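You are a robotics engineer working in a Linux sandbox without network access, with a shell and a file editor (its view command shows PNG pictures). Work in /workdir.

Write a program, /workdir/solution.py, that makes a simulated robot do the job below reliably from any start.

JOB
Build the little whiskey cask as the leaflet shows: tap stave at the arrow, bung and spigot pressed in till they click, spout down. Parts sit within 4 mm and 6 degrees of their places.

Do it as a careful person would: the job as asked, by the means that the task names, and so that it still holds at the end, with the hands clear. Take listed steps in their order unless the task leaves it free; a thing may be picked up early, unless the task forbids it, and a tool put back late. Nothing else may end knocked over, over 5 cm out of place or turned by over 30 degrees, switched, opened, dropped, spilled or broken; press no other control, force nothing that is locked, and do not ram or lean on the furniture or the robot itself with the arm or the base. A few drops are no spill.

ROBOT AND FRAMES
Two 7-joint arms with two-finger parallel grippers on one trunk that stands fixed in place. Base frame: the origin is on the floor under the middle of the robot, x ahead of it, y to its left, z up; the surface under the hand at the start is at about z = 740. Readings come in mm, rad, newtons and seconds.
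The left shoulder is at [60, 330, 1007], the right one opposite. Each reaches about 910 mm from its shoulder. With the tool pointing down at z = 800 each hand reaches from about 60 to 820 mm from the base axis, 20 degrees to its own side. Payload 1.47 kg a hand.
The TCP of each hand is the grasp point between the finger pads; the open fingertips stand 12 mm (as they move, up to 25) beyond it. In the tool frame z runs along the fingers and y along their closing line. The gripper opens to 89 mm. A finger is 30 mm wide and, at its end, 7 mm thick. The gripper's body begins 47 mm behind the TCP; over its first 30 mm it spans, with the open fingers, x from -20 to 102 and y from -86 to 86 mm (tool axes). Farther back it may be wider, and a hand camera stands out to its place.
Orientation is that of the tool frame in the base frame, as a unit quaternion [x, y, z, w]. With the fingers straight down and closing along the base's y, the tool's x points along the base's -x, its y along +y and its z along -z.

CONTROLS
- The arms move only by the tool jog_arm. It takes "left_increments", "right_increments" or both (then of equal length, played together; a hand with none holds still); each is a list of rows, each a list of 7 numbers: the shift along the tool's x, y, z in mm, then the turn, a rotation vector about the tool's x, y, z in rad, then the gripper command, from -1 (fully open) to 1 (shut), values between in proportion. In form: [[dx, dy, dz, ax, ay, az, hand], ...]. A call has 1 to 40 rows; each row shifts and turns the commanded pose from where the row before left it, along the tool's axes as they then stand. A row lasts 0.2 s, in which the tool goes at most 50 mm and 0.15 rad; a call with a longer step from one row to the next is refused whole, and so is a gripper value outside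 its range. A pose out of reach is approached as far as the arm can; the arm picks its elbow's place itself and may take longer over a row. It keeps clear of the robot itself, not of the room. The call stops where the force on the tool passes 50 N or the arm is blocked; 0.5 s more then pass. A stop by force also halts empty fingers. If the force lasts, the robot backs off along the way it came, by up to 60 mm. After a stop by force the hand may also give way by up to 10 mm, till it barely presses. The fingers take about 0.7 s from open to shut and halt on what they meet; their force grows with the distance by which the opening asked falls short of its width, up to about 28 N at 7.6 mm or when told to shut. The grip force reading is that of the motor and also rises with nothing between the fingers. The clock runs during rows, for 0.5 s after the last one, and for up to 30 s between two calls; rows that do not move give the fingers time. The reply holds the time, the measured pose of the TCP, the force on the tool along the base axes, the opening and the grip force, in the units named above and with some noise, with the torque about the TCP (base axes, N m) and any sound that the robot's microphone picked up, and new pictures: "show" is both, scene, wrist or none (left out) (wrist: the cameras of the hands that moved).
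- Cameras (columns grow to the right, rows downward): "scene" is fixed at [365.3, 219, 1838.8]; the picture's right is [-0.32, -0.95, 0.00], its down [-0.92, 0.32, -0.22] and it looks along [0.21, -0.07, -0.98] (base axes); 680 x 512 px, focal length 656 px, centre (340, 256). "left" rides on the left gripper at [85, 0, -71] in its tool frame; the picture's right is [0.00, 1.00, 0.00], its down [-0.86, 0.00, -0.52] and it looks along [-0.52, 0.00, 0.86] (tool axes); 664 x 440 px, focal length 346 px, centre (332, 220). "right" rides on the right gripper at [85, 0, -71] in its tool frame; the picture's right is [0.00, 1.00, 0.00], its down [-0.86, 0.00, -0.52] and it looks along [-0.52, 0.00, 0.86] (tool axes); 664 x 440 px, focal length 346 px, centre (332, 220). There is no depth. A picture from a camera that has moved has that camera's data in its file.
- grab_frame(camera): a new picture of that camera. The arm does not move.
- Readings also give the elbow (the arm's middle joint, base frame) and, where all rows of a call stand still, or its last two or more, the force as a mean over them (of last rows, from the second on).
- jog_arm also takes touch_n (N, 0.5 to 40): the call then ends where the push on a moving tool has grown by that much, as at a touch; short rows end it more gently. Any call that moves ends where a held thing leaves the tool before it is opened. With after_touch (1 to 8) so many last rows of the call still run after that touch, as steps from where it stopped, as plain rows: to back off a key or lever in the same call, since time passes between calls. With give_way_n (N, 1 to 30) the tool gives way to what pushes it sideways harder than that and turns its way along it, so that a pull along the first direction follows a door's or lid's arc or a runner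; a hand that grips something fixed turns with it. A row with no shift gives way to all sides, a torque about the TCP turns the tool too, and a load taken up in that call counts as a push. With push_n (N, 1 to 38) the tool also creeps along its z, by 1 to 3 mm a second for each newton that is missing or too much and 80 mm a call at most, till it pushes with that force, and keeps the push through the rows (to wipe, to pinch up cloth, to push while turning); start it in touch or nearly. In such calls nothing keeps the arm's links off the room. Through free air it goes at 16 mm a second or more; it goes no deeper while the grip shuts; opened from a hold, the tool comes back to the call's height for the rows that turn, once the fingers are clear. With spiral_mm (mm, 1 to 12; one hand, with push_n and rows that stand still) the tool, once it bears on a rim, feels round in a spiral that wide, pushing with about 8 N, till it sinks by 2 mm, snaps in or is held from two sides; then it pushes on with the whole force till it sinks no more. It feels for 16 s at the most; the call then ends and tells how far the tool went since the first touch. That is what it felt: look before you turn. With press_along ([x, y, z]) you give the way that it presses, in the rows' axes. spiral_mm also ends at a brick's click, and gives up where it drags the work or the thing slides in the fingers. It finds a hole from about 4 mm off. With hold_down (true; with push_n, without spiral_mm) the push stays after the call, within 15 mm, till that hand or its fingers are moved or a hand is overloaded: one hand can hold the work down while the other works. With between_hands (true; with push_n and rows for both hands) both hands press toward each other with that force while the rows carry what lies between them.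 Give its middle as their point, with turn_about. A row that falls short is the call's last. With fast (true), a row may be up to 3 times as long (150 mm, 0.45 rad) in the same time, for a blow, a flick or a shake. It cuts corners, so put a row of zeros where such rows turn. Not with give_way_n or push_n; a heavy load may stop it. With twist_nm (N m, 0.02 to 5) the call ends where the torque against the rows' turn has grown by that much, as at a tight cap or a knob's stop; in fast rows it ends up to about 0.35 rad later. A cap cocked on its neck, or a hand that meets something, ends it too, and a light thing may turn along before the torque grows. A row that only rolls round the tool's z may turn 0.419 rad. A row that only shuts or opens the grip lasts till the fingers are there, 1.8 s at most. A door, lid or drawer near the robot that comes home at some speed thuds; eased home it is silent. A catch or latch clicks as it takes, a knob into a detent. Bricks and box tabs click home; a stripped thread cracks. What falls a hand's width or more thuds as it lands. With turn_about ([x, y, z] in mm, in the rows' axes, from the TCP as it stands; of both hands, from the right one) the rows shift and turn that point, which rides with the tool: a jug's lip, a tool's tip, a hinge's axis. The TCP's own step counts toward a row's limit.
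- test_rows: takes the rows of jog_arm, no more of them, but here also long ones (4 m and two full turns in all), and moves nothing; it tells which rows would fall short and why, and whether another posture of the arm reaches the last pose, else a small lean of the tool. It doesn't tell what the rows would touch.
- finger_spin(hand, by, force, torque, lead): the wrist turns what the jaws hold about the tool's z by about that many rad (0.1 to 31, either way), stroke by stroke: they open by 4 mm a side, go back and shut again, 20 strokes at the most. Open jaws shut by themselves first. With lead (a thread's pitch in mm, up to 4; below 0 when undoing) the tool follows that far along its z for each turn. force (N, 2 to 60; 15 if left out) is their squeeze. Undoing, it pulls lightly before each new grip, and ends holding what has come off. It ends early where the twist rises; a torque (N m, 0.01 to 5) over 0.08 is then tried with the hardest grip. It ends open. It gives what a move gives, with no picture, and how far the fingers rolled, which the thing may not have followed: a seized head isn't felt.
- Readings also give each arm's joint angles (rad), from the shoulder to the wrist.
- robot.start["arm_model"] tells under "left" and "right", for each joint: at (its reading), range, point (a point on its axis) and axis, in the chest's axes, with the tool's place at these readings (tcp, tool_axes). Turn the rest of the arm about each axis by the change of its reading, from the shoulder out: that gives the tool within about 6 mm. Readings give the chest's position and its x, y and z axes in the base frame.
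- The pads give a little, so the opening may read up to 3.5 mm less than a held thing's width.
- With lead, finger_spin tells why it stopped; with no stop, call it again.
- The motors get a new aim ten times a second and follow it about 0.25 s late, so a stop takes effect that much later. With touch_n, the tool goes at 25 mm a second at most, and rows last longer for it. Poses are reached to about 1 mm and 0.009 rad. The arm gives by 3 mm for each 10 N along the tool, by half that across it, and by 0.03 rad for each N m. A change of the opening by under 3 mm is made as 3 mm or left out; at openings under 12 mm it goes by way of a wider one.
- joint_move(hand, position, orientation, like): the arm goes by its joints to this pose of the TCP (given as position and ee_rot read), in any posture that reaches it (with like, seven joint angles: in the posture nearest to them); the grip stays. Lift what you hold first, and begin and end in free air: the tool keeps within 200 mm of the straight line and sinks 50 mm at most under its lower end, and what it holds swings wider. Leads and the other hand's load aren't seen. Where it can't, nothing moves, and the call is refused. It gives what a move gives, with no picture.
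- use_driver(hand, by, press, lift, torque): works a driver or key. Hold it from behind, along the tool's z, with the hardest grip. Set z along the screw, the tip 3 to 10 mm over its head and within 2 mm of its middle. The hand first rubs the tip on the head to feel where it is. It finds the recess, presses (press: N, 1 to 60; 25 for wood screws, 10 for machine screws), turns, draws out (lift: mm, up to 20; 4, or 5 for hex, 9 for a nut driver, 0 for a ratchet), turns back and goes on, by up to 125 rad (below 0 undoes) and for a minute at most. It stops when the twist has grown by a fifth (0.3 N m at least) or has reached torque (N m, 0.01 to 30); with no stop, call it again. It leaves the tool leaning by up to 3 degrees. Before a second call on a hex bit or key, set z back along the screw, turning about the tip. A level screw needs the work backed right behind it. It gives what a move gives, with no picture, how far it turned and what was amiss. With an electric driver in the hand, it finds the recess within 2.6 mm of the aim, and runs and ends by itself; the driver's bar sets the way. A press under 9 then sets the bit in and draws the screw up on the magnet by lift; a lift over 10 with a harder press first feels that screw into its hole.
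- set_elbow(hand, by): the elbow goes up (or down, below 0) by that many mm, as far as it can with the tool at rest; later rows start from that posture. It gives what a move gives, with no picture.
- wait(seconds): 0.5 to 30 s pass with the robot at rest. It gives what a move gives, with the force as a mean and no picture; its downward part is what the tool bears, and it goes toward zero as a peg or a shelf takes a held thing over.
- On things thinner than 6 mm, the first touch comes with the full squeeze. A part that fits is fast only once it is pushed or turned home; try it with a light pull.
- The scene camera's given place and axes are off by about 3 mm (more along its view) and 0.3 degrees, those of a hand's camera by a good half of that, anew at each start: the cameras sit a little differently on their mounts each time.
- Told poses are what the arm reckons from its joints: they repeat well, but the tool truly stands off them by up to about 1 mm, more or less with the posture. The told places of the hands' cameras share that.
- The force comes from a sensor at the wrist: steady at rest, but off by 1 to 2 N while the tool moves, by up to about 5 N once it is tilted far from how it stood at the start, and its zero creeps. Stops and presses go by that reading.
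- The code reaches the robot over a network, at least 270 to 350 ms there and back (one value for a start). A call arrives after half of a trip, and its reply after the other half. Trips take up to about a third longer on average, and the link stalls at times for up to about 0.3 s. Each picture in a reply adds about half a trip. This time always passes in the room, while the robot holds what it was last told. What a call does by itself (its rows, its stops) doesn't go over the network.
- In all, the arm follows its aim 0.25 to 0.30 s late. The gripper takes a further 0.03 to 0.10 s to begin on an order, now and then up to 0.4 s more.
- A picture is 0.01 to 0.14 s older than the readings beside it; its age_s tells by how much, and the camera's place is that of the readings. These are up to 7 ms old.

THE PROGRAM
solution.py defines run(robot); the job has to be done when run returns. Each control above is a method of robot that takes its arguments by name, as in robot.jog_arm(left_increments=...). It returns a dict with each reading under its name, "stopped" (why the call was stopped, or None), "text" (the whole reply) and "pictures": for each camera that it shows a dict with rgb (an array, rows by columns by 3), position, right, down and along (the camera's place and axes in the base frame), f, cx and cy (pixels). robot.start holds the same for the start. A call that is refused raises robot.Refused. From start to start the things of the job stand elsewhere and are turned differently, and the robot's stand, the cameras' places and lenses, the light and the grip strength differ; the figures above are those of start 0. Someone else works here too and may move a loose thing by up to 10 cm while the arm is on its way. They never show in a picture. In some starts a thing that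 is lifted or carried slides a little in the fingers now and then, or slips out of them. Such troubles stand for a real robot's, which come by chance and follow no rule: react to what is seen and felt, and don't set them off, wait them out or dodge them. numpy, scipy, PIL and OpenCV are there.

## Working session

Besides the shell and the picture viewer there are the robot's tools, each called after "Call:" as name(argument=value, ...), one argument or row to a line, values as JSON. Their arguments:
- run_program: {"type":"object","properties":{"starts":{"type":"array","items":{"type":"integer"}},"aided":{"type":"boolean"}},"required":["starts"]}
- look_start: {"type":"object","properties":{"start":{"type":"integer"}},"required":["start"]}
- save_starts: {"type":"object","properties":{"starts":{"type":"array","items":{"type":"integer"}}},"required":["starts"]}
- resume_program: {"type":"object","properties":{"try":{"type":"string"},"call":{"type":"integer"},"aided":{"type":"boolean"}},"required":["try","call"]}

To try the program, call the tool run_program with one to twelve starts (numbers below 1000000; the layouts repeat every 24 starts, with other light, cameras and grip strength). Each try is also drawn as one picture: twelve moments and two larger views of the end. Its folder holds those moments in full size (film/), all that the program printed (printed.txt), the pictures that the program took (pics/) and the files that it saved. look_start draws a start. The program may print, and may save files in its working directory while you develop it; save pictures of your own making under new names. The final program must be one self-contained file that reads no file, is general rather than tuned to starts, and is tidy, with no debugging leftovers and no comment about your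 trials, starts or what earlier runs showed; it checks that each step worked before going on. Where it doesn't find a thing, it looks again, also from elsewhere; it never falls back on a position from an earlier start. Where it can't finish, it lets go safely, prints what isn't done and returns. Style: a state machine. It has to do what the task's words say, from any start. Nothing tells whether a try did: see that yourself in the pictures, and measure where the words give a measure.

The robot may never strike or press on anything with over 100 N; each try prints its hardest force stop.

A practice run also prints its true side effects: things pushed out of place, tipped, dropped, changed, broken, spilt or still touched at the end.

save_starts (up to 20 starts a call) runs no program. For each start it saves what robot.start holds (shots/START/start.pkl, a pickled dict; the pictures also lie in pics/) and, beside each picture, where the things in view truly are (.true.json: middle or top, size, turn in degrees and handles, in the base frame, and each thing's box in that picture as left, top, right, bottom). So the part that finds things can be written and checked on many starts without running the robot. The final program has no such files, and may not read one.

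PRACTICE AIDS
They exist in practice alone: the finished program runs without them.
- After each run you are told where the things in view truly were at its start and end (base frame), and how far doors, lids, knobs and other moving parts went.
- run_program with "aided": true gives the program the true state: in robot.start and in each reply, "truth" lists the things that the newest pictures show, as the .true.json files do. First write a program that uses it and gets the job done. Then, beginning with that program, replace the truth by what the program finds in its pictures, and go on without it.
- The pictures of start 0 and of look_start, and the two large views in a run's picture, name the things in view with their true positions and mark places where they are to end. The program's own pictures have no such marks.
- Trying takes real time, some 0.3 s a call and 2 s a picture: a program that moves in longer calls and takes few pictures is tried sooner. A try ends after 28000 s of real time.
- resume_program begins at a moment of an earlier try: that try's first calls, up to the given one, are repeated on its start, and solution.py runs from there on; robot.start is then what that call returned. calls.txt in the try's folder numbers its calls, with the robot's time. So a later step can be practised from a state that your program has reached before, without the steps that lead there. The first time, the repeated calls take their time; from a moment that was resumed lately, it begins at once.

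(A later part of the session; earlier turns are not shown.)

Call:
run_program(
  starts=[500,501,502,503,504,505,506,507,508,509],
)

```text
start 500: the program ran to its end; ended at 1593 s after 945 calls; force stops 0; side effects: none; picture: runs/033_start500/film.png
truly, at the start (base frame, mm): cask stand middle [565.0, 60.0, 761.0], turned -80.0 degrees; tap stave middle [452.0, 351.0, 808.0], turned -59.0 degrees; oak stave middle [491.0, 290.0, 808.0], turned -59.0 degrees; oak stave middle [643.0, 229.0, 748.0], turned 117.0 degrees; oak stave middle [413.0, 434.0, 748.0], turned 76.0 degrees; oak stave middle [534.0, 420.0, 764.0], turned 34.0 degrees; oak stave middle [591.0, 268.0, 808.0], turned -59.0 degrees; oak stave middle [880.0, 354.0, 748.0], turned 23.0 degrees; oak stave middle [844.0, 304.0, 748.0], turned 19.0 degrees; iron hoop middle [581.0, -107.0, 746.0], turned -86.0 degrees; copper hoop middle [733.0, -102.0, 746.0], turned -88.0 degrees; brass hoop middle [424.0, -234.0, 746.0], turned -152.0 degrees; cask head middle [765.0, -244.0, 754.0], turned -20.0 degrees; bung middle [704.0, 11.0, 752.0], turned 130.0 degrees; brass spigot middle [733.0, 127.0, 773.0], turned -90.0 degrees; stave holder middle [561.0, 332.0, 750.0], turned -59.0 degrees
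truly, at the end (base frame, mm): cask stand middle [566.0, 60.0, 761.0], turned -80.0 degrees; tap stave middle [525.0, 54.0, 826.0], turned -81.0 degrees; oak stave middle [608.0, 104.0, 826.0], turned 145.0 degrees; oak stave middle [549.0, 20.0, 826.0], turned -35.0 degrees; oak stave middle [537.0, 93.0, 826.0], turned -125.0 degrees; oak stave middle [570.0, 113.0, 826.0], turned -170.0 degrees; iron hoop middle [578.0, 62.0, 840.0], turned 8.0 degrees; copper hoop middle [578.0, 62.0, 860.0], turned -140.0 degrees; brass hoop middle [578.0, 62.0, 881.0], turned -118.0 degrees; cask head middle [578.0, 63.0, 896.0], turned -52.0 degrees; bung middle [578.0, 63.0, 911.0], turned 142.0 degrees; brass spigot middle [510.0, 51.0, 806.0], turned -81.0 degrees; finial middle [570.0, -405.0, 759.0], turned -90.0 degrees; finial middle [570.0, -475.0, 759.0], turned -90.0 degrees; stave holder middle [561.0, 332.0, 750.0], turned -59.0 degrees; spreader disc middle [570.0, -545.0, 753.0], turned -90.0 degrees
set_down: the oak stave slipped out of the left hand
set_hoop: the brass hoop slipped out of the right hand
set_head: the head isn't in its place
The cask is built.

start 501: the program ran to its end; ended at 1353 s after 807 calls; force stops 0; side effects: none; picture: runs/033_start501/film.png
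truly, at the start (base frame, mm): cask stand middle [588.0, 48.0, 761.0], turned -89.0 degrees; tap stave middle [566.0, 357.0, 808.0], turned -91.0 degrees; oak stave middle [427.0, 351.0, 748.0], turned 1.0 degrees; oak stave middle [400.0, 167.0, 748.0], turned -172.0 degrees; oak stave middle [530.0, 393.0, 752.0], turned -49.0 degrees; oak stave middle [648.0, 285.0, 808.0], turned -90.0 degrees; oak stave middle [691.0, 126.0, 748.0], turned 22.0 degrees; oak stave middle [728.0, 459.0, 748.0], turned 40.0 degrees; oak stave middle [695.0, 262.0, 754.0], turned -172.0 degrees; iron hoop middle [563.0, -132.0, 746.0], turned 11.0 degrees; copper hoop middle [740.0, -100.0, 746.0], turned -90.0 degrees; brass hoop middle [451.0, -306.0, 746.0], turned 25.0 degrees; cask head middle [694.0, -278.0, 754.0], turned -7.0 degrees; bung middle [739.0, 3.0, 752.0], turned 153.0 degrees; brass spigot middle [761.0, 119.0, 773.0], turned -99.0 degrees; finial middle [570.0, -405.0, 759.0], turned -90.0 degrees
truly, at the end (base frame, mm): cask stand middle [588.0, 48.0, 761.0], turned -89.0 degrees; tap stave middle [547.0, 47.0, 826.0], turned -89.0 degrees; oak stave middle [566.0, 10.0, 826.0], turned -44.0 degrees; oak stave middle [564.0, 84.0, 826.0], turned -134.0 degrees; oak stave middle [601.0, 100.0, 826.0], turned -180.0 degrees; oak stave middle [637.0, 85.0, 826.0], turned 136.0 degrees; iron hoop middle [600.0, 48.0, 840.0], turned -54.0 degrees; copper hoop middle [601.0, 48.0, 860.0], turned -125.0 degrees; brass hoop middle [601.0, 48.0, 881.0], turned 102.0 degrees; cask head middle [601.0, 48.0, 896.0], turned -73.0 degrees; bung middle [601.0, 48.0, 910.0], turned 135.0 degrees; brass spigot middle [532.0, 47.0, 806.0], turned -89.0 degrees; finial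 middle [570.0, -405.0, 759.0], turned -90.0 degrees; finial middle [570.0, -475.0, 759.0], turned -90.0 degrees; spreader disc middle [570.0, -545.0, 753.0], turned -90.0 degrees; plain pillar middle [645.0, -545.0, 798.0], turned -90.0 degrees
The cask is built.

start 502: the program ran to its end; ended at 1460 s after 882 calls; force stops 0; side effects: none; picture: runs/033_start502/film.png
truly, at the start (base frame, mm): cask stand middle [567.0, 50.0, 761.0], turned -91.0 degrees; tap stave middle [566.0, 357.0, 808.0], turned -90.0 degrees; oak stave middle [486.0, 247.0, 748.0], turned -26.0 degrees; oak stave middle [644.0, 207.0, 771.0], turned -78.0 degrees; oak stave middle [614.0, 406.0, 750.0], turned 0.0 degrees; oak stave middle [648.0, 285.0, 808.0], turned -90.0 degrees; oak stave middle [690.0, 168.0, 751.0], turned 171.0 degrees; oak stave middle [842.0, 407.0, 748.0], turned 57.0 degrees; oak stave middle [754.0, 240.0, 757.0], turned 75.0 degrees; iron hoop middle [577.0, -119.0, 746.0], turned -88.0 degrees; copper hoop middle [725.0, -103.0, 746.0], turned -87.0 degrees; brass hoop middle [486.0, -262.0, 746.0], turned -80.0 degrees; cask head middle [694.0, -277.0, 754.0], turned -18.0 degrees; bung middle [751.0, 10.0, 762.0], turned -79.0 degrees; brass spigot middle [742.0, 63.0, 773.0], turned -79.0 degrees; finial middle [570.0, -405.0, 759.0], turned -90.0 degrees
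truly, at the end (base frame, mm): cask stand middle [568.0, 50.0, 761.0], turned -91.0 degrees; tap stave middle [527.0, 50.0, 826.0], turned -91.0 degrees; oak stave middle [617.0, 87.0, 826.0], turned 135.0 degrees; oak stave middle [545.0, 88.0, 826.0], turned -136.0 degrees; oak stave middle [581.0, 102.0, 826.0], turned 179.0 degrees; iron hoop middle [580.0, 50.0, 840.0], turned -13.0 degrees; copper hoop middle [580.0, 50.0, 860.0], turned -134.0 degrees; brass hoop middle [580.0, 50.0, 881.0], turned -50.0 degrees; cask head middle [581.0, 49.0, 896.0], turned -68.0 degrees; bung middle [581.0, 49.0, 911.0], turned -137.0 degrees; brass spigot middle [511.0, 51.0, 806.0], turned -91.0 degrees; finial middle [570.0, -405.0, 759.0], turned -90.0 degrees; finial middle [570.0, -475.0, 759.0], turned -90.0 degrees; spreader disc middle [570.0, -545.0, 753.0], turned -90.0 degrees; plain pillar middle [645.0, -545.0, 798.0], turned -90.0 degrees; rosemary basket middle [645.0, -475.0, 766.0], turned -90.0 degrees
take: the fingers met something on the way to the oak stave
The cask is built.

start 503: the program ran to its end; ended at 1494 s after 889 calls; force stops 0; side effects: none; picture: runs/033_start503/film.png
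truly, at the start (base frame, mm): cask stand middle [574.0, 105.0, 761.0], turned 86.0 degrees; tap stave middle [566.0, 407.0, 808.0], turned -90.0 degrees; oak stave middle [473.0, 352.0, 802.0], turned 52.0 degrees; oak stave middle [525.0, 257.0, 748.0], turned -2.0 degrees; oak stave middle [679.0, 408.0, 767.0], turned 84.0 degrees; oak stave middle [648.0, 335.0, 808.0], turned -90.0 degrees; oak stave middle [648.0, 263.0, 808.0], turned -90.0 degrees; oak stave middle [769.0, 400.0, 750.0], turned 4.0 degrees; oak stave middle [807.0, 358.0, 753.0], turned 98.0 degrees; iron hoop middle [583.0, -68.0, 746.0], turned -82.0 degrees; copper hoop middle [740.0, -50.0, 746.0], turned -90.0 degrees; brass hoop middle [388.0, -135.0, 746.0], turned 163.0 degrees; cask head middle [771.0, -237.0, 754.0], turned 32.0 degrees; bung middle [716.0, 43.0, 752.0], turned 146.0 degrees; brass spigot middle [748.0, 180.0, 773.0], turned -106.0 degrees; finial middle [570.0, -355.0, 759.0], turned -90.0 degrees
truly, at the end (base frame, mm): cask stand middle [574.0, 106.0, 761.0], turned 86.0 degrees; oak stave middle [601.0, 140.0, 826.0], turned 130.0 degrees; oak stave middle [510.0, 112.0, 826.0], turned -95.0 degrees; oak stave middle [566.0, 158.0, 826.0], turned 175.0 degrees; oak stave middle [529.0, 147.0, 826.0], turned -141.0 degrees; iron hoop middle [561.0, 107.0, 840.0], turned -166.0 degrees; copper hoop middle [561.0, 107.0, 860.0], turned -102.0 degrees; brass hoop middle [561.0, 107.0, 881.0], turned -76.0 degrees; cask head middle [560.0, 107.0, 896.0], turned 130.0 degrees; bung middle [560.0, 107.0, 910.0], turned 136.0 degrees; brass spigot middle [630.0, 101.0, 806.0], turned 85.0 degrees; finial middle [570.0, -425.0, 759.0], turned -90.0 degrees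; finial middle [570.0, -355.0, 759.0], turned -90.0 degrees; spreader disc middle [570.0, -495.0, 753.0], turned -90.0 degrees; plain pillar middle [645.0, -495.0, 798.0], turned -90.0 degrees; rosemary basket middle [645.0, -425.0, 766.0], turned -90.0 degrees
take: the oak stave slipped out of the left hand
The cask is built.

start 504: the program ran to its end; ended at 2493 s after 1377 calls; force stops 0; side effects: none; picture: runs/033_start504/film.png
truly, at the start (base frame, mm): cask stand middle [509.0, 125.0, 761.0], turned -91.0 degrees; tap stave middle [542.0, 460.0, 808.0], turned -101.0 degrees; oak stave middle [531.0, 389.0, 808.0], turned -100.0 degrees; oak stave middle [509.0, 321.0, 808.0], turned -100.0 degrees; oak stave middle [688.0, 483.0, 749.0], turned -99.0 degrees; oak stave middle [593.0, 482.0, 754.0], turned 163.0 degrees; oak stave middle [541.0, 308.0, 799.0], turned -119.0 degrees; oak stave middle [900.0, 415.0, 748.0], turned -165.0 degrees; oak stave middle [808.0, 397.0, 748.0], turned 172.0 degrees; iron hoop middle [528.0, -62.0, 746.0], turned 90.0 degrees; copper hoop middle [708.0, -57.0, 746.0], turned -86.0 degrees; brass hoop middle [516.0, -211.0, 746.0], turned 112.0 degrees; cask head middle [774.0, -216.0, 754.0], turned 81.0 degrees; bung middle [763.0, 63.0, 752.0], turned 91.0 degrees; brass spigot middle [676.0, 107.0, 773.0], turned -86.0 degrees; tap holder middle [677.0, 82.0, 753.0], turned -86.0 degrees
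truly, at the end (base frame, mm): cask stand middle [509.0, 125.0, 761.0], turned -91.0 degrees; tap stave middle [469.0, 128.0, 826.0], turned -93.0 degrees; oak stave middle [524.0, 176.0, 826.0], turned 179.0 degrees; oak stave middle [560.0, 160.0, 826.0], turned 134.0 degrees; oak stave middle [487.0, 164.0, 826.0], turned -137.0 degrees; iron hoop middle [522.0, 126.0, 840.0], turned 92.0 degrees; copper hoop middle [522.0, 126.0, 860.0], turned -136.0 degrees; brass hoop middle [522.0, 126.0, 881.0], turned 130.0 degrees; cask head middle [521.0, 127.0, 896.0], turned 13.0 degrees; bung middle [521.0, 127.0, 911.0], turned 47.0 degrees; brass spigot middle [629.0, 325.0, 757.0], turned 19.0 degrees; finial middle [570.0, -425.0, 759.0], turned -90.0 degrees; finial middle [570.0, -355.0, 759.0], turned -90.0 degrees; spreader disc middle [570.0, -495.0, 753.0], turned -90.0 degrees; plain pillar middle [645.0, -495.0, 798.0], turned -90.0 degrees; rosemary basket middle [645.0, -425.0, 766.0], turned -90.0 degrees
take: the oak stave slipped out of the left hand
approach: the oak stave isn't where it was
set_head: the head doesn't go in
set_head: the head doesn't go in
set_head: the head doesn't go in
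set_head: the head doesn't go in
set_head: the head doesn't go in
set_head: the head doesn't go in
set_spigot: the spigot slipped out of the left hand
choose: no spigot can be taken
choose: no spigot can be taken
choose: no spigot can be taken
choose: no spigot can be taken
choose: no spigot can be taken
choose: no spigot can be taken
choose: no spigot can be taken
choose: no spigot can be taken
choose: no spigot can be taken
choose: no spigot can be taken
choose: no spigot can be taken
Not done: spigot

start 505: the program ran to its end; ended at 1316 s after 808 calls; force stops 0; side effects: none; picture: runs/033_start505/film.png
truly, at the start (base frame, mm): cask stand middle [592.0, 60.0, 761.0], turned -90.0 degrees; tap stave middle [566.0, 357.0, 808.0], turned -90.0 degrees; oak stave middle [400.0, 252.0, 748.0], turned 122.0 degrees; oak stave middle [534.0, 193.0, 749.0], turned 0.0 degrees; oak stave middle [590.0, 432.0, 748.0], turned -151.0 degrees; oak stave middle [670.0, 298.0, 768.0], turned 82.0 degrees; oak stave middle [618.0, 220.0, 808.0], turned 33.0 degrees; oak stave middle [710.0, 451.0, 748.0], turned 106.0 degrees; oak stave middle [691.0, 382.0, 755.0], turned -172.0 degrees; iron hoop middle [414.0, -52.0, 746.0], turned -78.0 degrees; copper hoop middle [724.0, -100.0, 746.0], turned -84.0 degrees; brass hoop middle [423.0, -285.0, 746.0], turned -151.0 degrees; cask head middle [826.0, -271.0, 754.0], turned 114.0 degrees; bung middle [761.0, 13.0, 762.0], turned -84.0 degrees; brass spigot middle [757.0, 66.0, 773.0], turned -84.0 degrees; finial middle [570.0, -405.0, 759.0], turned -90.0 degrees
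truly, at the end (base frame, mm): cask stand middle [593.0, 60.0, 761.0], turned -90.0 degrees; tap stave middle [552.0, 61.0, 826.0], turned -90.0 degrees; oak stave middle [606.0, 8.0, 826.0], turned 0.0 degrees; oak stave middle [642.0, 97.0, 826.0], turned 134.0 degrees; oak stave middle [607.0, 112.0, 826.0], turned 179.0 degrees; oak stave middle [569.0, 24.0, 826.0], turned -45.0 degrees; oak stave middle [570.0, 98.0, 826.0], turned -136.0 degrees; iron hoop middle [606.0, 60.0, 840.0], turned -65.0 degrees; copper hoop middle [605.0, 60.0, 860.0], turned -108.0 degrees; brass hoop middle [605.0, 60.0, 881.0], turned -98.0 degrees; cask head middle [605.0, 59.0, 896.0], turned 89.0 degrees; bung middle [605.0, 59.0, 910.0], turned -159.0 degrees; brass spigot middle [537.0, 61.0, 806.0], turned -90.0 degrees; finial middle [570.0, -405.0, 759.0], turned -90.0 degrees; finial middle [570.0, -475.0, 759.0], turned -90.0 degrees; spreader disc middle [570.0, -545.0, 753.0], turned -90.0 degrees
The cask is built.

start 506: the program ran to its end; ended at 1529 s after 879 calls; force stops 0; side effects: none; picture: runs/033_start506/film.png
truly, at the start (base frame, mm): cask stand middle [572.0, 73.0, 761.0], turned 97.0 degrees; tap stave middle [566.0, 357.0, 808.0], turned -90.0 degrees; oak stave middle [607.0, 320.0, 808.0], turned -117.0 degrees; oak stave middle [663.0, 241.0, 769.0], turned -90.0 degrees; oak stave middle [647.0, 455.0, 748.0], turned 69.0 degrees; oak stave middle [760.0, 280.0, 765.0], turned 73.0 degrees; oak stave middle [713.0, 201.0, 754.0], turned -46.0 degrees; oak stave middle [873.0, 311.0, 802.0], turned 46.0 degrees; oak stave middle [814.0, 321.0, 749.0], turned -31.0 degrees; iron hoop middle [551.0, -110.0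, 746.0], turned -90.0 degrees; copper hoop middle [729.0, -107.0, 746.0], turned -99.0 degrees; brass hoop middle [487.0, -268.0, 746.0], turned 56.0 degrees; cask head middle [722.0, -269.0, 754.0], turned 122.0 degrees; bung middle [804.0, 13.0, 752.0], turned -164.0 degrees; brass spigot middle [726.0, 82.0, 773.0], turned -91.0 degrees; finial middle [570.0, -405.0, 759.0], turned -90.0 degrees
truly, at the end (base frame, mm): cask stand middle [572.0, 73.0, 761.0], turned 97.0 degrees; oak stave middle [592.0, 112.0, 826.0], turned 140.0 degrees; oak stave middle [508.0, 68.0, 826.0], turned -84.0 degrees; oak stave middle [520.0, 105.0, 826.0], turned -129.0 degrees; oak stave middle [555.0, 123.0, 826.0], turned -175.0 degrees; iron hoop middle [559.0, 72.0, 840.0], turned -136.0 degrees; copper hoop middle [559.0, 71.0, 860.0], turned -137.0 degrees; brass hoop middle [559.0, 71.0, 881.0], turned -166.0 degrees; cask head middle [558.0, 71.0, 896.0], turned -157.0 degrees; bung middle [558.0, 71.0, 911.0], turned 20.0 degrees; brass spigot middle [627.0, 79.0, 806.0], turned 96.0 degrees; finial middle [570.0, -405.0, 759.0], turned -90.0 degrees; finial middle [570.0, -475.0, 759.0], turned -90.0 degrees; spreader disc middle [570.0, -545.0, 753.0], turned -90.0 degrees; plain pillar middle [645.0, -545.0, 798.0], turned -90.0 degrees; rosemary basket middle [645.0, -475.0, 766.0], turned -90.0 degrees
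set_stave: the stand has moved
set_stave: the oak stave doesn't go in
set_stave: the oak stave doesn't go in
set_head: the head doesn't go in
The cask is built.

start 507: the program ran to its end; ended at 2036 s after 1208 calls; force stops 0; side effects: none; picture: runs/033_start507/film.png
truly, at the start (base frame, mm): cask stand middle [611.0, 64.0, 761.0], turned -90.0 degrees; tap stave middle [566.0, 357.0, 808.0], turned -90.0 degrees; oak stave middle [568.0, 285.0, 808.0], turned -90.0 degrees; oak stave middle [376.0, 179.0, 748.0], turned -1.0 degrees; oak stave middle [623.0, 440.0, 748.0], turned 122.0 degrees; oak stave middle [786.0, 401.0, 750.0], turned 84.0 degrees; oak stave middle [631.0, 152.0, 773.0], turned 14.0 degrees; oak stave middle [823.0, 342.0, 802.0], turned 28.0 degrees; oak stave middle [767.0, 320.0, 750.0], turned -3.0 degrees; iron hoop middle [554.0, -119.0, 746.0], turned -88.0 degrees; copper hoop middle [740.0, -100.0, 746.0], turned -90.0 degrees; brass hoop middle [482.0, -282.0, 746.0], turned -54.0 degrees; cask head middle [739.0, -251.0, 754.0], turned 116.0 degrees; bung middle [768.0, -3.0, 752.0], turned -54.0 degrees; brass spigot middle [766.0, 113.0, 773.0], turned -102.0 degrees; finial middle [570.0, -405.0, 759.0], turned -90.0 degrees
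truly, at the end (base frame, mm): cask stand middle [611.0, 64.0, 761.0], turned -90.0 degrees; tap stave middle [570.0, 66.0, 826.0], turned -91.0 degrees; oak stave middle [661.0, 100.0, 826.0], turned 134.0 degrees; oak stave middle [625.0, 116.0, 826.0], turned 178.0 degrees; oak stave middle [588.0, 101.0, 826.0], turned -136.0 degrees; iron hoop middle [624.0, 64.0, 840.0], turned -40.0 degrees; copper hoop middle [624.0, 64.0, 860.0], turned -98.0 degrees; brass hoop middle [624.0, 64.0, 881.0], turned 11.0 degrees; cask head middle [622.0, 64.0, 896.0], turned 101.0 degrees; bung middle [622.0, 64.0, 910.0], turned -95.0 degrees; brass spigot middle [555.0, 66.0, 806.0], turned -91.0 degrees; finial middle [570.0, -405.0, 759.0], turned -90.0 degrees; finial middle [570.0, -475.0, 759.0], turned -90.0 degrees; spreader disc middle [570.0, -545.0, 753.0], turned -90.0 degrees; plain pillar middle [645.0, -545.0, 798.0], turned -90.0 degrees; rosemary basket middle [645.0, -475.0, 766.0], turned -90.0 degrees
take: the oak stave isn't between the fingers as it should be
set_stave: the oak stave slipped out of the left hand
set_down: the oak stave slipped out of the left hand
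take: the oak stave isn't between the fingers as it should be
take: the oak stave slipped out of the left hand
take: the oak stave slipped out of the left hand
take: the bung slipped out of the left hand
set_bung: the bung doesn't go in
The cask is built.

start 508: the program ran to its end; ended at 1756 s after 1033 calls; force stops 2, the hardest at 63 N; side effects: none; picture: runs/033_start508/film.png
truly, at the start (base frame, mm): cask stand middle [587.0, 58.0, 761.0], turned -94.0 degrees; tap stave middle [423.0, 366.0, 808.0], turned -70.0 degrees; oak stave middle [400.0, 262.0, 749.0], turned -174.0 degrees; oak stave middle [404.0, 188.0, 755.0], turned 105.0 degrees; oak stave middle [510.0, 515.0, 748.0], turned -165.0 degrees; oak stave middle [493.0, 309.0, 754.0], turned -162.0 degrees; oak stave middle [615.0, 251.0, 754.0], turned 1.0 degrees; oak stave middle [566.0, 526.0, 748.0], turned 13.0 degrees; oak stave middle [780.0, 243.0, 802.0], turned 63.0 degrees; iron hoop middle [573.0, -130.0, 746.0], turned 1.0 degrees; copper hoop middle [729.0, -110.0, 746.0], turned -81.0 degrees; brass hoop middle [399.0, -237.0, 746.0], turned -123.0 degrees; cask head middle [694.0, -270.0, 754.0], turned -9.0 degrees; bung middle [705.0, 27.0, 752.0], turned 179.0 degrees; brass spigot middle [754.0, 144.0, 773.0], turned -79.0 degrees; finial middle [570.0, -405.0, 759.0], turned -90.0 degrees
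truly, at the end (base frame, mm): cask stand middle [587.0, 58.0, 761.0], turned -94.0 degrees; tap stave middle [547.0, 62.0, 826.0], turned -95.0 degrees; oak stave middle [640.0, 90.0, 826.0], turned 130.0 degrees; oak stave middle [605.0, 109.0, 827.0], turned 175.0 degrees; oak stave middle [567.0, 97.0, 827.0], turned -139.0 degrees; iron hoop middle [600.0, 57.0, 841.0], turned -90.0 degrees; copper hoop middle [600.0, 57.0, 861.0], turned -96.0 degrees; brass hoop middle [600.0, 56.0, 882.0], turned -89.0 degrees; cask head middle [599.0, 56.0, 896.0], turned -47.0 degrees; bung middle [599.0, 56.0, 911.0], turned 129.0 degrees; brass spigot middle [532.0, 64.0, 806.0], turned -95.0 degrees; finial middle [570.0, -405.0, 759.0], turned -90.0 degrees; finial middle [570.0, -475.0, 759.0], turned -90.0 degrees; stave holder middle [526.0, 327.0, 750.0], turned -70.0 degrees; spreader disc middle [570.0, -545.0, 753.0], turned -90.0 degrees; plain pillar middle [645.0, -545.0, 798.0], turned -90.0 degrees
set_down: the left hand didn't get there: stopped in row 1 (left hand): the force on the tool passed its limit at 63 N (the readings are from after the stop); the commanded pose is now the measured one
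set_down: the left hand didn't get there: stopped in row 1 (left hand): the force on the tool passed its limit at 56 N (the readings are from after the stop); the commanded pose is now the measured one
set_stave: the oak stave doesn't go in
choose: no oak stave can be taken
The cask is built.

start 509: the program ran to its end; ended at 2648 s after 1454 calls; force stops 0; side effects: none; picture: runs/033_start509/film.png
truly, at the start (base frame, mm): cask stand middle [620.0, 65.0, 761.0], turned 2.0 degrees; tap stave middle [578.0, 397.0, 808.0], turned -92.0 degrees; oak stave middle [463.0, 147.0, 748.0], turned -60.0 degrees; oak stave middle [483.0, 223.0, 748.0], turned 129.0 degrees; oak stave middle [727.0, 399.0, 807.0], turned -75.0 degrees; oak stave middle [676.0, 325.0, 769.0], turned 65.0 degrees; oak stave middle [606.0, 304.0, 767.0], turned -142.0 degrees; oak stave middle [754.0, 397.0, 809.0], turned -90.0 degrees; oak stave middle [771.0, 235.0, 764.0], turned -126.0 degrees; iron hoop middle [556.0, -129.0, 746.0], turned -67.0 degrees; copper hoop middle [722.0, -95.0, 746.0], turned -91.0 degrees; brass hoop middle [575.0, -296.0, 746.0], turned -7.0 degrees; cask head middle [727.0, -233.0, 754.0], turned 169.0 degrees; bung middle [782.0, 74.0, 757.0], turned -173.0 degrees; brass spigot middle [753.0, 111.0, 773.0], turned -78.0 degrees; finial middle [570.0, -405.0, 759.0], turned -90.0 degrees
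truly, at the end (base frame, mm): cask stand middle [621.0, 66.0, 761.0], turned 2.0 degrees; oak stave middle [569.0, 77.0, 826.0], turned -88.0 degrees; oak stave middle [583.0, 115.0, 826.0], turned -133.0 degrees; oak stave middle [586.0, 41.0, 826.0], turned -43.0 degrees; iron hoop middle [620.0, 79.0, 840.0], turned -68.0 degrees; copper hoop middle [620.0, 79.0, 860.0], turned -112.0 degrees; brass hoop middle [620.0, 80.0, 881.0], turned 57.0 degrees; cask head middle [619.0, 81.0, 896.0], turned 159.0 degrees; bung middle [619.0, 81.0, 910.0], turned 130.0 degrees; brass spigot middle [624.0, 9.0, 806.0], turned 2.0 degrees; finial middle [570.0, -405.0, 759.0], turned -90.0 degrees; finial middle [570.0, -475.0, 759.0], turned -90.0 degrees; spreader disc middle [570.0, -545.0, 753.0], turned -90.0 degrees; plain pillar middle [645.0, -545.0, 798.0], turned -90.0 degrees; rosemary basket middle [645.0, -475.0, 766.0], turned -90.0 degrees; sealing ring middle [645.0, -405.0, 752.0], turned -90.0 degrees
set_hoop: the copper hoop slipped out of the right hand
take: the brass hoop slipped out of the right hand
push_home: the spigot doesn't click
push_home: the spigot doesn't click
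choose: no spigot can be taken
choose: no spigot can be taken
survey: joint_move was refused: it found no way there; nothing moved
choose: no spigot can be taken
choose: no spigot can be taken
choose: no spigot can be taken
choose: no spigot can be taken
choose: no spigot can be taken
choose: no spigot can be taken
choose: no spigot can be taken
Not done: spigot
```

```bash
cd /workdir && cat src/80_job.py
```

```text
# ---------------------------------------------------------------- the job

SURVEY_SHIFTS = [(0, 0), (-45, 40), (35, -45), (-40, -45), (30, 50)]
LOWEST_TCP = TABLE + 27  # with the fingers straight down, their tips just clear the bench


class Job(Planner):
    """The state machine: each state is a method that gives the name of the next."""

    def __init__(self, robot):
        super().__init__(robot)
        self.hand, self.thing, self.plan, self.action = self.left, None, None, None
        self.surveys, self.calibrated = 0, False
        self.moves = 0  # since the last part went in
        self.home = {BUNG_STEP: False, SPIGOT_STEP: False}  # whether these have clicked

    def step(self, state):
        try:
            return getattr(self, state)()
        except (Trouble, ValueError) as trouble:  # the latter where the pictures leave a fit nothing to go by
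            print(f"{state}: {trouble}")
            self.troubles += 1
            return "recover" if self.troubles < 12 else "give_up"

    @property
    def unpressed(self):
        """The steps whose parts are in their holes but haven't clicked."""
        return [step for step, home in self.home.items() if step in self.built and not home]

    def onward(self):
        return "push_home" if self.unpressed else "inspect" if self.due is None else "choose"

    def build_in(self, step, thing):
        self.built[step] = thing
        if step not in self.unpressed:
            thing.pose = self.place(step)
            self.moves = self.troubles = 0
            self.left.refusals, self.right.refusals = [], []
        return self.onward()

    # ------------------------------------------------------------ finding and taking

    def survey(self):
        """Looks over the whole bench, each time from other places."""
        shift = SURVEY_SHIFTS[self.surveys % len(SURVEY_SHIFTS)]
        self.surveys += 1
        views = {arm: self.sweep(arm, shift) for arm in (self.right, self.left)}
        both = views[self.left] + views[self.right]
        self.forget_moved(both)
        self.find_fixed(both)
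        if "stand" not in self.fixed or "leaflet" not in self.fixed:
            raise Trouble("the stand or the leaflet isn't in sight")
        missing = self.find_loose(both)
        self.set_bounds()
        # After repeated trouble, a stave may have been seen where there is none, and the true one lie at the cask.
        sought = missing + ["oak stave"] * bool(self.troubles > 1 and self.all_of("stave"))
        if self.calibrated and sought:
            self.search_cask(sought, both)
        if not self.calibrated:
            self.move_stand(self.set_up_camera(self.left, views[self.left]))
            self.set_up_camera(self.right, views[self.right])
            self.calibrated = True
            for thing in self.things:
                if thing is not self.fixed["stand"]:
                    self.refit(thing, views[self.left if thing.middle[1] > 0 else self.right], 0.2)
            self.find_loose(both)
            self.set_bounds()
        self.find_built(both, missing)
        if self.due is not None and not self.wanted:
            both += self.fill_gaps(both)
            self.find_loose(both)
        if len(self.strays):
            self.search_strays(both)
        return self.onward()

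    def choose(self):
        self.moves += 1
        if self.moves > 28:
            return "give_up"
        self.search_tap_stave()
        move = self.next_move()
        if move is None:
            if self.troubles % 2:  # what is known of them may be wrong: find them anew
                self.loose = [thing for thing in self.loose if thing.kind.family != KINDS[STEPS[self.due]].family]
            raise Trouble(f"no {STEPS[self.due]} can be taken")
        self.hand, self.thing, self.plan, self.action = move
        return "approach"

    def approach(self):
        """Looks at the thing from the side and from over it, and plans anew on what shows."""
        arm, thing = self.hand, self.thing
        if arm.crowded([self.action.posture]):
            self.park(arm.other)
        views = [v for v in [self.side_view(arm, thing, [(self.action.above @ CAMERA)[:3, 3]])] if v]
        for look in range(3):
            self.go(arm, self.action.posture, [self.action.poses[k] for k in (0, -2, -1)])
            views.append(arm.snap())
            if not self.refit(thing, views):
                self.loose.remove(thing)
                raise Trouble(f"the {thing.kind.name} isn't where it was")
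            for other in [*self.loose, *self.fixed.values()] * (look == 0):
                near = other not in (thing, self.fixed["stand"]) and norm(other.middle - thing.middle) < 190
                if near and not self.recheck(other, views):
                    raise Trouble(f"the {other.kind.name} isn't where it was")
            self.action = self.plan()
            if self.action is None:
                return "choose"
            if np.dot(apart(arm.tool, self.action.above), (1, 100)) < 25:
                break
        else:
            self.go(arm, self.action.posture, [self.action.poses[k] for k in (0, -2, -1)])
        return "take" if isinstance(self.action, Grasp) else "slide"

    def take(self):
        arm, thing, grasp = self.hand, self.thing, self.action
        tool = grasp.poses[0]
        arm.failures.append(tool)
        self.balks.append(thing.middle)
        arm.clicked = arm.other.clicked = False
        arm.opening = grasp.opening
        arm.move(grasp.above, stride=10)
        arm.grip(grasp.opening)
        arm.move(backed(tool, 36), stride=20, exact=True)
        unladen = arm.force[2]
        if arm.feel(tool, stride=5) > 2.5:
            raise Trouble(f"the fingers met something on the way to the {thing.kind.name}")
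        arm.grip(0)
        if not -4.5 < arm.width - grasp.width < (2.5 if grasp.final else 5):
            arm.grip(grasp.opening)
            raise Trouble(f"the {thing.kind.name} isn't between the fingers as it should be")
        self.loose.remove(thing)
        arm.held, arm.held_width = Thing(thing.kind, inv(squared(thing.kind, grasp.pose))), grasp.width
        if not self.lift(thing, unladen, *grasp.poses):
            arm.held = None
            arm.grip(grasp.opening)
            arm.trail = [backed(arm.tool, 75)]
            raise Trouble(f"the {thing.kind.name} doesn't come free")
        arm.failures.pop()
        self.balks.pop()
        return "set_" + thing.kind.family if grasp.final else "set_down" if grasp.cost < ANYHOW else "unload"

    def lift(self, thing, unladen, tool, free, lifted):
        """Lifts the load and gives whether it came alone; a stave leaning in a socket is righted first, or it jams."""
        arm, heavy = self.hand, 2.5 if thing.kind.family == "stave" else 4.0
        foot = pose(apply(thing.pose, -55 * Z))
        socketed = thing.kind.family == "stave" and thing.tilt < 0.2 and foot[2, 3] > TABLE + 10.5
        for share in (0.7, 1.2, 0.3) if socketed else (0,):
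            motion = foot @ nudged(SAME, np.r_[0, 0, 0, share * np.cross(thing.pose[:3, 2], Z)]) @ inv(foot)
            arm.trail = [lifted, motion @ free]
            for poses in (line(arm.aim, motion @ tool, 3) + line(motion @ tool, motion @ free, 6),
                          line(motion @ free, lifted, 25)):
                if arm.jog(poses) or unladen - arm.force[2] > heavy:
                    arm.jog(line(arm.aim, motion @ tool, 6))
                    break
            else:
                return True
        return False

    def slide(self):
        """Pushes the thing along with the fingertips, or presses them on it and draws it along."""
        arm, thing, slide = self.hand, self.thing, self.action
        start, *path, away = slide.poses
        arm.opening = slide.opening
        arm.move(slide.above, stride=10)
        arm.grip(slide.opening)
        arm.failures.append(start)
        if slide.pushed:
            arm.move(line(slide.above, start, 1)[-22], stride=15, exact=True)
            if arm.feel(start, touch=4) > 1.5:
                raise Trouble(f"the fingertips met something behind the {thing.kind.name}")
            way = unit(slide.shift)
            thing.pose = shifted(thing.pose, way * max(0, norm(slide.shift) - arm.feel(path[0], touch=6, stride=4)))
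            clear = shifted(arm.tool, -RUN_UP * way)
        else:
            arm.move(shifted(start, 9 * Z), stride=15, exact=True)
            if not 0.5 < arm.feel(shifted(start, -7 * Z), touch=3, stride=1.5) < 13:
                raise Trouble(f"the fingertips don't meet the {thing.kind.name} as they should")
            first = arm.aim
            arm.press(-Z, 5, [t @ inv(start) @ first for t in path])
            thing.pose, clear = slide.goal, shifted(arm.tool, 12 * Z)
        arm.trail = [shifted(away, (arm.tool - path[-1])[:3, 3]), clear]
        arm.retreat()
        views = [arm.snap()]
        views += [v for v in [self.side_view(arm, thing, [views[0].eye])] if v]
        if not self.refit(thing, views):
            self.loose.remove(thing)
            raise Trouble(f"the {thing.kind.name} didn't slide as it should")
        return "choose"

    # ------------------------------------------------------------ setting parts in

    def both_views(self):
        return [self.hand.other.snap(), self.hand.snap()]

    def carry(self, ways):
        """Brings the load to the start of the best of the ways, under the other hand's eye; gives that way's poses."""
        arm, tool = self.hand, inv(self.hand.held.pose)
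        if arm.other.post is not None:
            self.watch(arm.other)
        stand = self.stand
        _, q, poses = self.best_way(arm, self.room(arm, alone=True), tool, arm.held_width, ways(tool))
        if q is None:
            raise Trouble(f"there is no way on with the {arm.held.kind.name} as it is held")
        self.go(arm, q, [t @ tool for t in poses[1:]])
        if arm.other.post is None:
            self.watch(arm.other)
        if self.stand is not stand:
            raise Trouble("the stand has moved")
        return poses

    def sighted(self, shape, t, views, shown, slack=(2, 2, 1, 1e-3, 1e-3, 0.01)):
        """The motion that takes a shape from its pose to where the views show it, if they do."""
        seen, share, total = fit(shape, t, views, slack, screens=self.screens(*shown))
        return seen @ inv(t) if share > 0.3 and total > 15 else SAME

    def hold_at(self, t, stride=20.0):
        self.hand.move(t @ inv(self.hand.held.pose), stride, exact=True)

    def feel_to(self, t, touch=5.0, stride=3.0):
        return self.hand.feel(t @ inv(self.hand.held.pose), touch, stride)

    def work_in(self, t, enough, width=3):
        """Feels the load toward a pose; where it catches more than enough short of that, feels round for the way in."""
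        arm, way = self.hand, unit((t - self.hand.load.pose)[:3, 3])
        if self.feel_to(t, touch=5, stride=2) > enough:
            arm.press(way, 9, spiral_mm=width)
        if (t - arm.load.pose)[:3, 3] @ way > enough:
            raise Trouble(f"the {arm.held.kind.name} doesn't go in")

    def poke(self, arm, q, tool, way):
        """Sets the shut fingertips of an empty hand against the cask."""
        arm.failures.append(tool)
        self.go(arm, q, [tool])
        arm.move(shifted(tool, -9 * way), stride=10, exact=True)
        if not 0.5 < arm.feel(shifted(tool, 9 * way), touch=3, stride=1.5) < 17:
            raise Trouble(f"the {arm.side} fingertips don't meet the cask as they should")
        arm.failures.pop()

    def hold_cask(self, arm):
        """Has an empty hand hold the cask against a push from the side; gives whether it can."""
        arm.grip(0)
        hold = self.plan_hold(arm)
        if hold is not None:
            self.poke(arm, *hold)
            for force in (12, 22, 32) if hold[2] @ Z < -0.5 else ():
                arm.press(-Z, force, hold_down=True)
        return hold is not None

    def let_go(self, play, back=50):
        """Opens the fingers by play and draws the hand back; gives the thing as it was left."""
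        arm, thing = self.hand, self.hand.load
        arm.held = None
        arm.grip(arm.held_width + play)
        arm.trail = [backed(arm.aim, back)]
        arm.retreat()
        return thing

    def set_down(self):
        """Sets the load on the bench, to be taken anew."""
        arm = self.hand
        goal = self.carry(lambda tool: self.ways_down(arm, arm.load))[-1]
        for height in (8, 3):
            self.check_load(arm, self.both_views())
            self.hold_at(shifted(goal, height * Z))
        self.feel_to(shifted(goal, -0.8 * Z), touch=3, stride=1)
        kind = arm.held.kind
        thing = self.at_rest(kind, self.let_go(20 if kind.size > 100 else 10).pose)
        thing.laid = thing.tilt > 1
        self.loose.append(thing)
        views = self.both_views()
        return "choose" if self.refit(thing, views) else self.seek(thing, views)

    def seek(self, thing, views):
        """Looks closely round the place where a thing should be, as it may have tipped or rolled."""
        views = views + self.close_views(self.hand, thing)
        self.loose.remove(thing)
        reach = thing.kind.size / 2 + 50
        found = find(thing.kind, views, np.maximum(thing.middle - reach, BENCH_LOW),
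                     thing.middle + reach, self.things, 1, 0.75 * self.clarity, True)
        if not found:
            raise Trouble(f"the {thing.kind.name} isn't where it should be")
        found[0].laid = thing.laid
        self.loose += found
        return "choose"

    def set_stave(self):
        """Down beside its neighbours, in toward the middle just over the rim, and down into the groove."""
        arm, step = self.hand, self.due
        start, low, slot = self.carry(functools.partial(self.ways_in, step))
        self.check_load(arm, self.both_views())
        self.hold_at(start)
        if self.feel_to(low, stride=5) > 3:
            raise Trouble("the stave met something on its way down")
        views = self.both_views()
        self.check_load(arm, views)
        slot = self.sighted(STAND, self.stand, views[1:], [self.fixed["stand"]]) @ slot
        self.hold_at(slot @ pose((0, 5, 21)), stride=3)
        self.feel_to(slot @ pose((0, 0.5, 20.5)), touch=6, stride=1.5)
        self.work_in(slot @ pose(-1.2 * Z), 4, width=2)
        return self.confirm(step, self.let_go(10), (5, 0.09))

    def confirm(self, step, thing, limits=(3.5, 0.09)):
        """Checks by eye that the part sits in its place."""
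        self.built[step], thing.score, views = thing, 0.0, self.both_views()
        for t in (thing.pose, self.place(step)):
            thing.pose = t
            if self.refit(thing, views, max(0.3, thing.score - 0.04)) and (self.misplaced(step, thing) < limits).all():
                return self.build_in(step, thing)
        del self.built[step]
        raise Trouble(f"the {thing.kind.name} isn't in its place")

    def centre_over(self, end, height, shape, t, shown):
        """Brings the load to a height over its end pose, going by how both cameras see it and its target."""
        for _ in range(2):
            views = self.both_views()
            self.check_load(self.hand, views)
            goal = self.sighted(shape, t, views, shown) @ end
            self.hold_at(shifted(goal, height * Z), stride=10)
        return goal

    def set_hoop(self):
        """Level and centred over the staves; from there it slides down to its ledge."""
        step, staves = self.due, [self.built[k] for k in range(8)]
        end = self.carry(functools.partial(self.ways_in, step))[-1]
        end = self.centre_over(end, 7, CASK, self.stand, staves)
        if self.feel_to(end, touch=3, stride=1.5) > 3:
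            raise Trouble("the hoop doesn't go over the staves")
        hoop = self.let_go(16)
        hoop.pose = self.place(step)
        return self.confirm(step, hoop)

    def set_head(self):
        staves = [self.built[k] for k in range(8)]
        end = self.carry(functools.partial(self.ways_in, HEAD_STEP))[-1]
        end = self.centre_over(end, 14, CASK, self.stand, staves)
        self.work_in(shifted(end, -1.5 * Z), 4.5)
        return self.confirm(HEAD_STEP, self.let_go(16))

    def set_bung(self):
        """Stands the bung in the head's hole; it is pressed home afterwards."""
        head = self.built[HEAD_STEP]
        end = self.carry(functools.partial(self.ways_in, BUNG_STEP))[-1]
        rise = (end - self.place(BUNG_STEP))[2, 3]
        end = pose(apply(head.pose, (HEAD_TOP + rise) * Z), end[:3, :3])
        end = self.centre_over(end, 19 - rise, HEAD, head.pose, [head])
        self.work_in(end, 9.5 - rise)
        self.home[BUNG_STEP] = self.hand.clicked
        return self.confirm(BUNG_STEP, self.let_go(12), (10, 0.2))

    def line_up_spigot(self, end):
        """Measures how the spigot is held, and gives its end pose as both cameras see the tap stave."""
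        views = self.both_views()
        self.check_load(self.hand, views)
        return self.sighted(TAP_STAVE, self.place(0), views, [self.built[0]]) @ end

    def set_spigot(self):
        """Pushes the spigot into the tap stave's boss, while the other hand holds the cask down."""
        arm = self.hand
        end = self.carry(functools.partial(self.ways_in, SPIGOT_STEP))[-1]
        goal = self.line_up_spigot(end)
        for aside in 0.8 * X + np.r_[[np.zeros(3)], ring(1.4, 0, 6), ring(2.6, 0, 9)]:
            self.hold_at(goal @ pose(-22 * X), stride=10)
            goal = self.line_up_spigot(end)
            aim = goal @ pose((0, aside[1], aside[0]))
            self.hold_at(aim @ pose(-21 * X), stride=5)
            short = self.feel_to(aim, touch=4, stride=2)
            if short < 11:
                break
        else:
            raise Trouble("the spigot doesn't find its hole")
        if not arm.clicked and self.hold_cask(arm.other):
            arm.shove(goal[:3, 0], short + 7)
        self.home[SPIGOT_STEP] = arm.clicked
        spigot = self.let_go(10)
        arm.other.retreat()
        spigot.pose = self.place(SPIGOT_STEP) @ pose(X * min(0, apply(inv(goal), spigot.pose[:3, 3])[0]))
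        return self.build_in(SPIGOT_STEP, spigot)

    def push_home(self):
        """Pushes the bung or spigot in with the fingertips till it clicks; one that won't is taken out and set anew."""
        step = self.unpressed[0]
        part, way = self.built[step], -Z if step == BUNG_STEP else self.place(step)[:3, 0]
        if self.troubles and (not self.refit(part, self.close_views(self.hand, part), 0.3)
                              or self.misplaced(step, part)[0] > 16):
            del self.built[step]
            raise Trouble(f"the {part.kind.name} is no longer in its hole")
        for arm in (self.hand, self.hand.other):
            arm.grip(0)
            push = self.plan_poke(arm, [(0, apply(part.pose, 15 * Z if step == BUNG_STEP else -27 * X), way)])
            if push is not None:
                self.poke(arm, *push)
                if step == BUNG_STEP or self.hold_cask(arm.other):
                    arm.failures.append(push[1])
                    arm.shove(way, 16)
                    part.pose = shifted(part.pose, way * (way @ (arm.tool - push[1])[:3, 3]))
                    break
                arm.retreat()
        arm.retreat()
        arm.other.retreat()
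        if not arm.clicked and self.troubles < 2:
            raise Trouble(f"the {part.kind.name} doesn't click")
        if not arm.clicked and (step == SPIGOT_STEP or self.misplaced(step, part)[0] > 2):
            self.loose.append(self.built.pop(step))
            return "choose"
        self.home[step] = True
        return self.build_in(step, part)

    def inspect(self):
        """Looks the finished cask over from both sides, and takes the hands away."""
        views = []
        for arm in (self.right, self.left):
            self.park(arm.other)
            self.watch(arm)
            views.append(arm.snap())
        self.park(self.left)
        doubtful = [part.kind.name for part in self.built.values() if not self.recheck(part, views)]
        print("The cask is built" + (", but these don't show clearly: " + ", ".join(doubtful) if doubtful else "."))
        return "done"

    # ------------------------------------------------------------ when something goes wrong

    def recover(self):
        """Back into free air; then once more with what is held, or on with a new look at the bench."""
        for arm in (self.left, self.right):
            arm.held = arm.held if arm.holds else None
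            arm.retreat()
        for arm in [arm for arm in (self.left, self.right) if arm.stuck]:
            arm.stuck = False
            arm.escape(self.room(arm))
            self.park(arm.other)
            self.park(arm)
        if not self.hand.held:
            return "survey"
        if self.troubles < 3 and self.action.final:
            return "set_" + self.hand.held.kind.family
        return "set_down" if self.troubles % 2 else "unload"

    def unload(self):
        """Takes the load to a free spot, however it is held."""
        arm = self.hand
        room = self.room(arm, alone=True)
        for place, _, _ in sorted(self.free_spots(arm, arm.load), key=lambda spot: -min(spot[2], 90)):
            for spin in SPINS:
                low = pose(np.r_[place, LOWEST_TCP], spin[:3, :3] @ frame(-Z, X))
                q, _ = arm.posture(room, shifted(low, (arm.held.kind.size + 18) * Z), [low])
                if q is not None and room.body(low, WIDE) > 8:
                    self.go(arm, q, [low])
                    return "lower"
        raise Trouble(f"there is no place to put the {arm.held.kind.name}")

    def lower(self):
        """Straight down till the load touches, and lets go."""
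        arm = self.hand
        arm.feel(shifted(arm.tool, (LOWEST_TCP - arm.tool[2, 3]) * Z), touch=3, stride=5)
        self.let_go(20)
        return "survey"

    def give_up(self):
        for way_out in (self.recover, lambda: self.hand.held and self.unload(),
                        lambda: self.hand.held and self.lower(), lambda: self.park(self.hand)):
            try:
                way_out()
            except Trouble as trouble:
                print(trouble)
        left = [name for step, name in enumerate(STEPS) if step not in self.built or step in self.unpressed]
        print("Not done:", ", ".join(left) or "the last check")
        return "done"


def run(robot):
    job, state = Job(robot), "survey"
    while state != "done":
        state = job.step(state)
```

View /workdir/runs/033_start509/film.png

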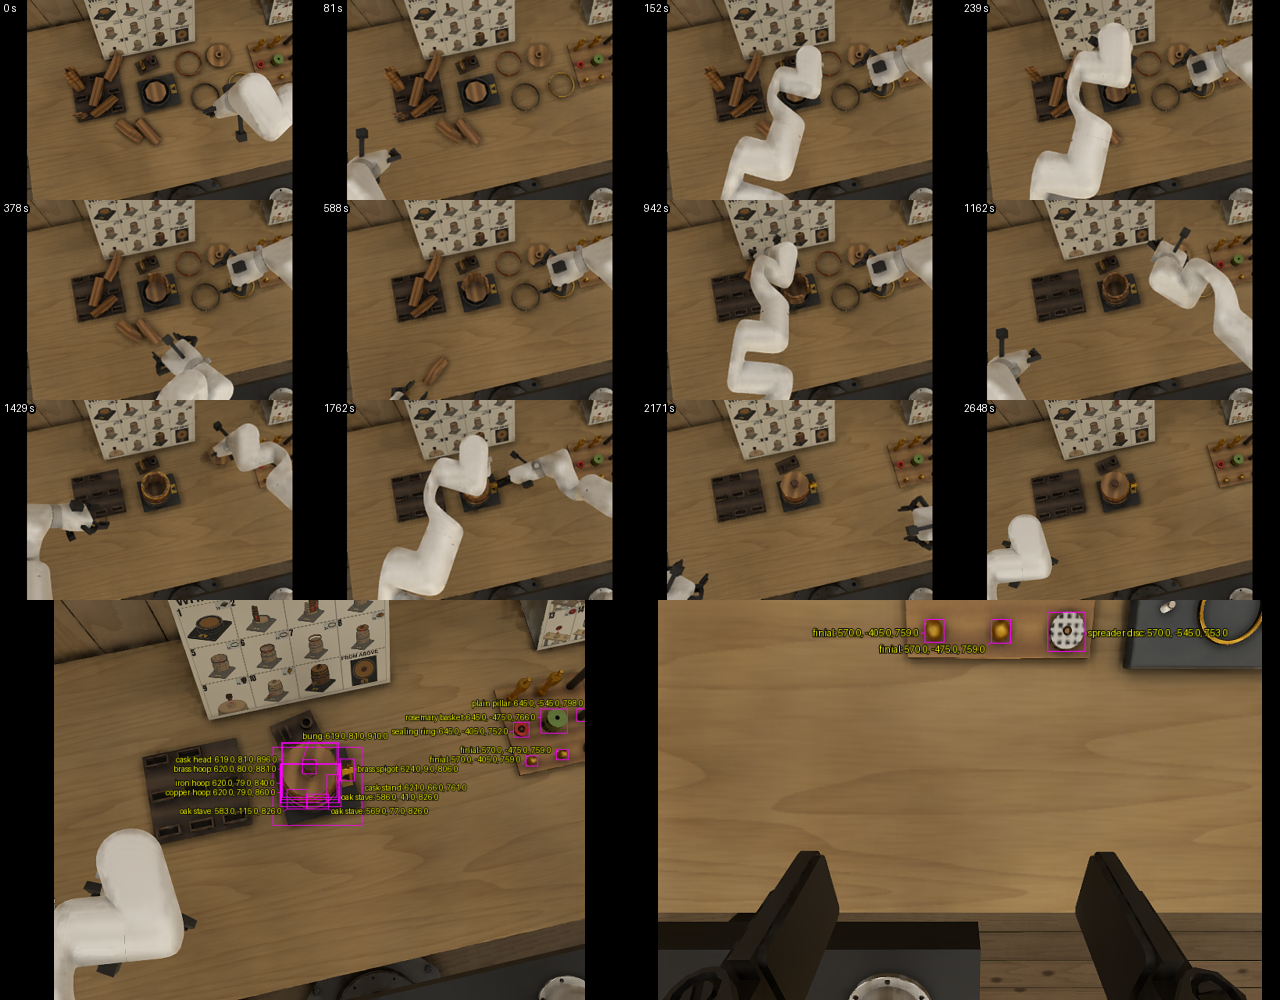

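```bash
cd /workdir && ls runs/033_start509 | head; grep -n -E "push_n" runs/033_start509/calls.txt | cut -c1-260 | tail -50
```

```text
calls.txt
film
film.png
pics
printed.txt
solution.py
```

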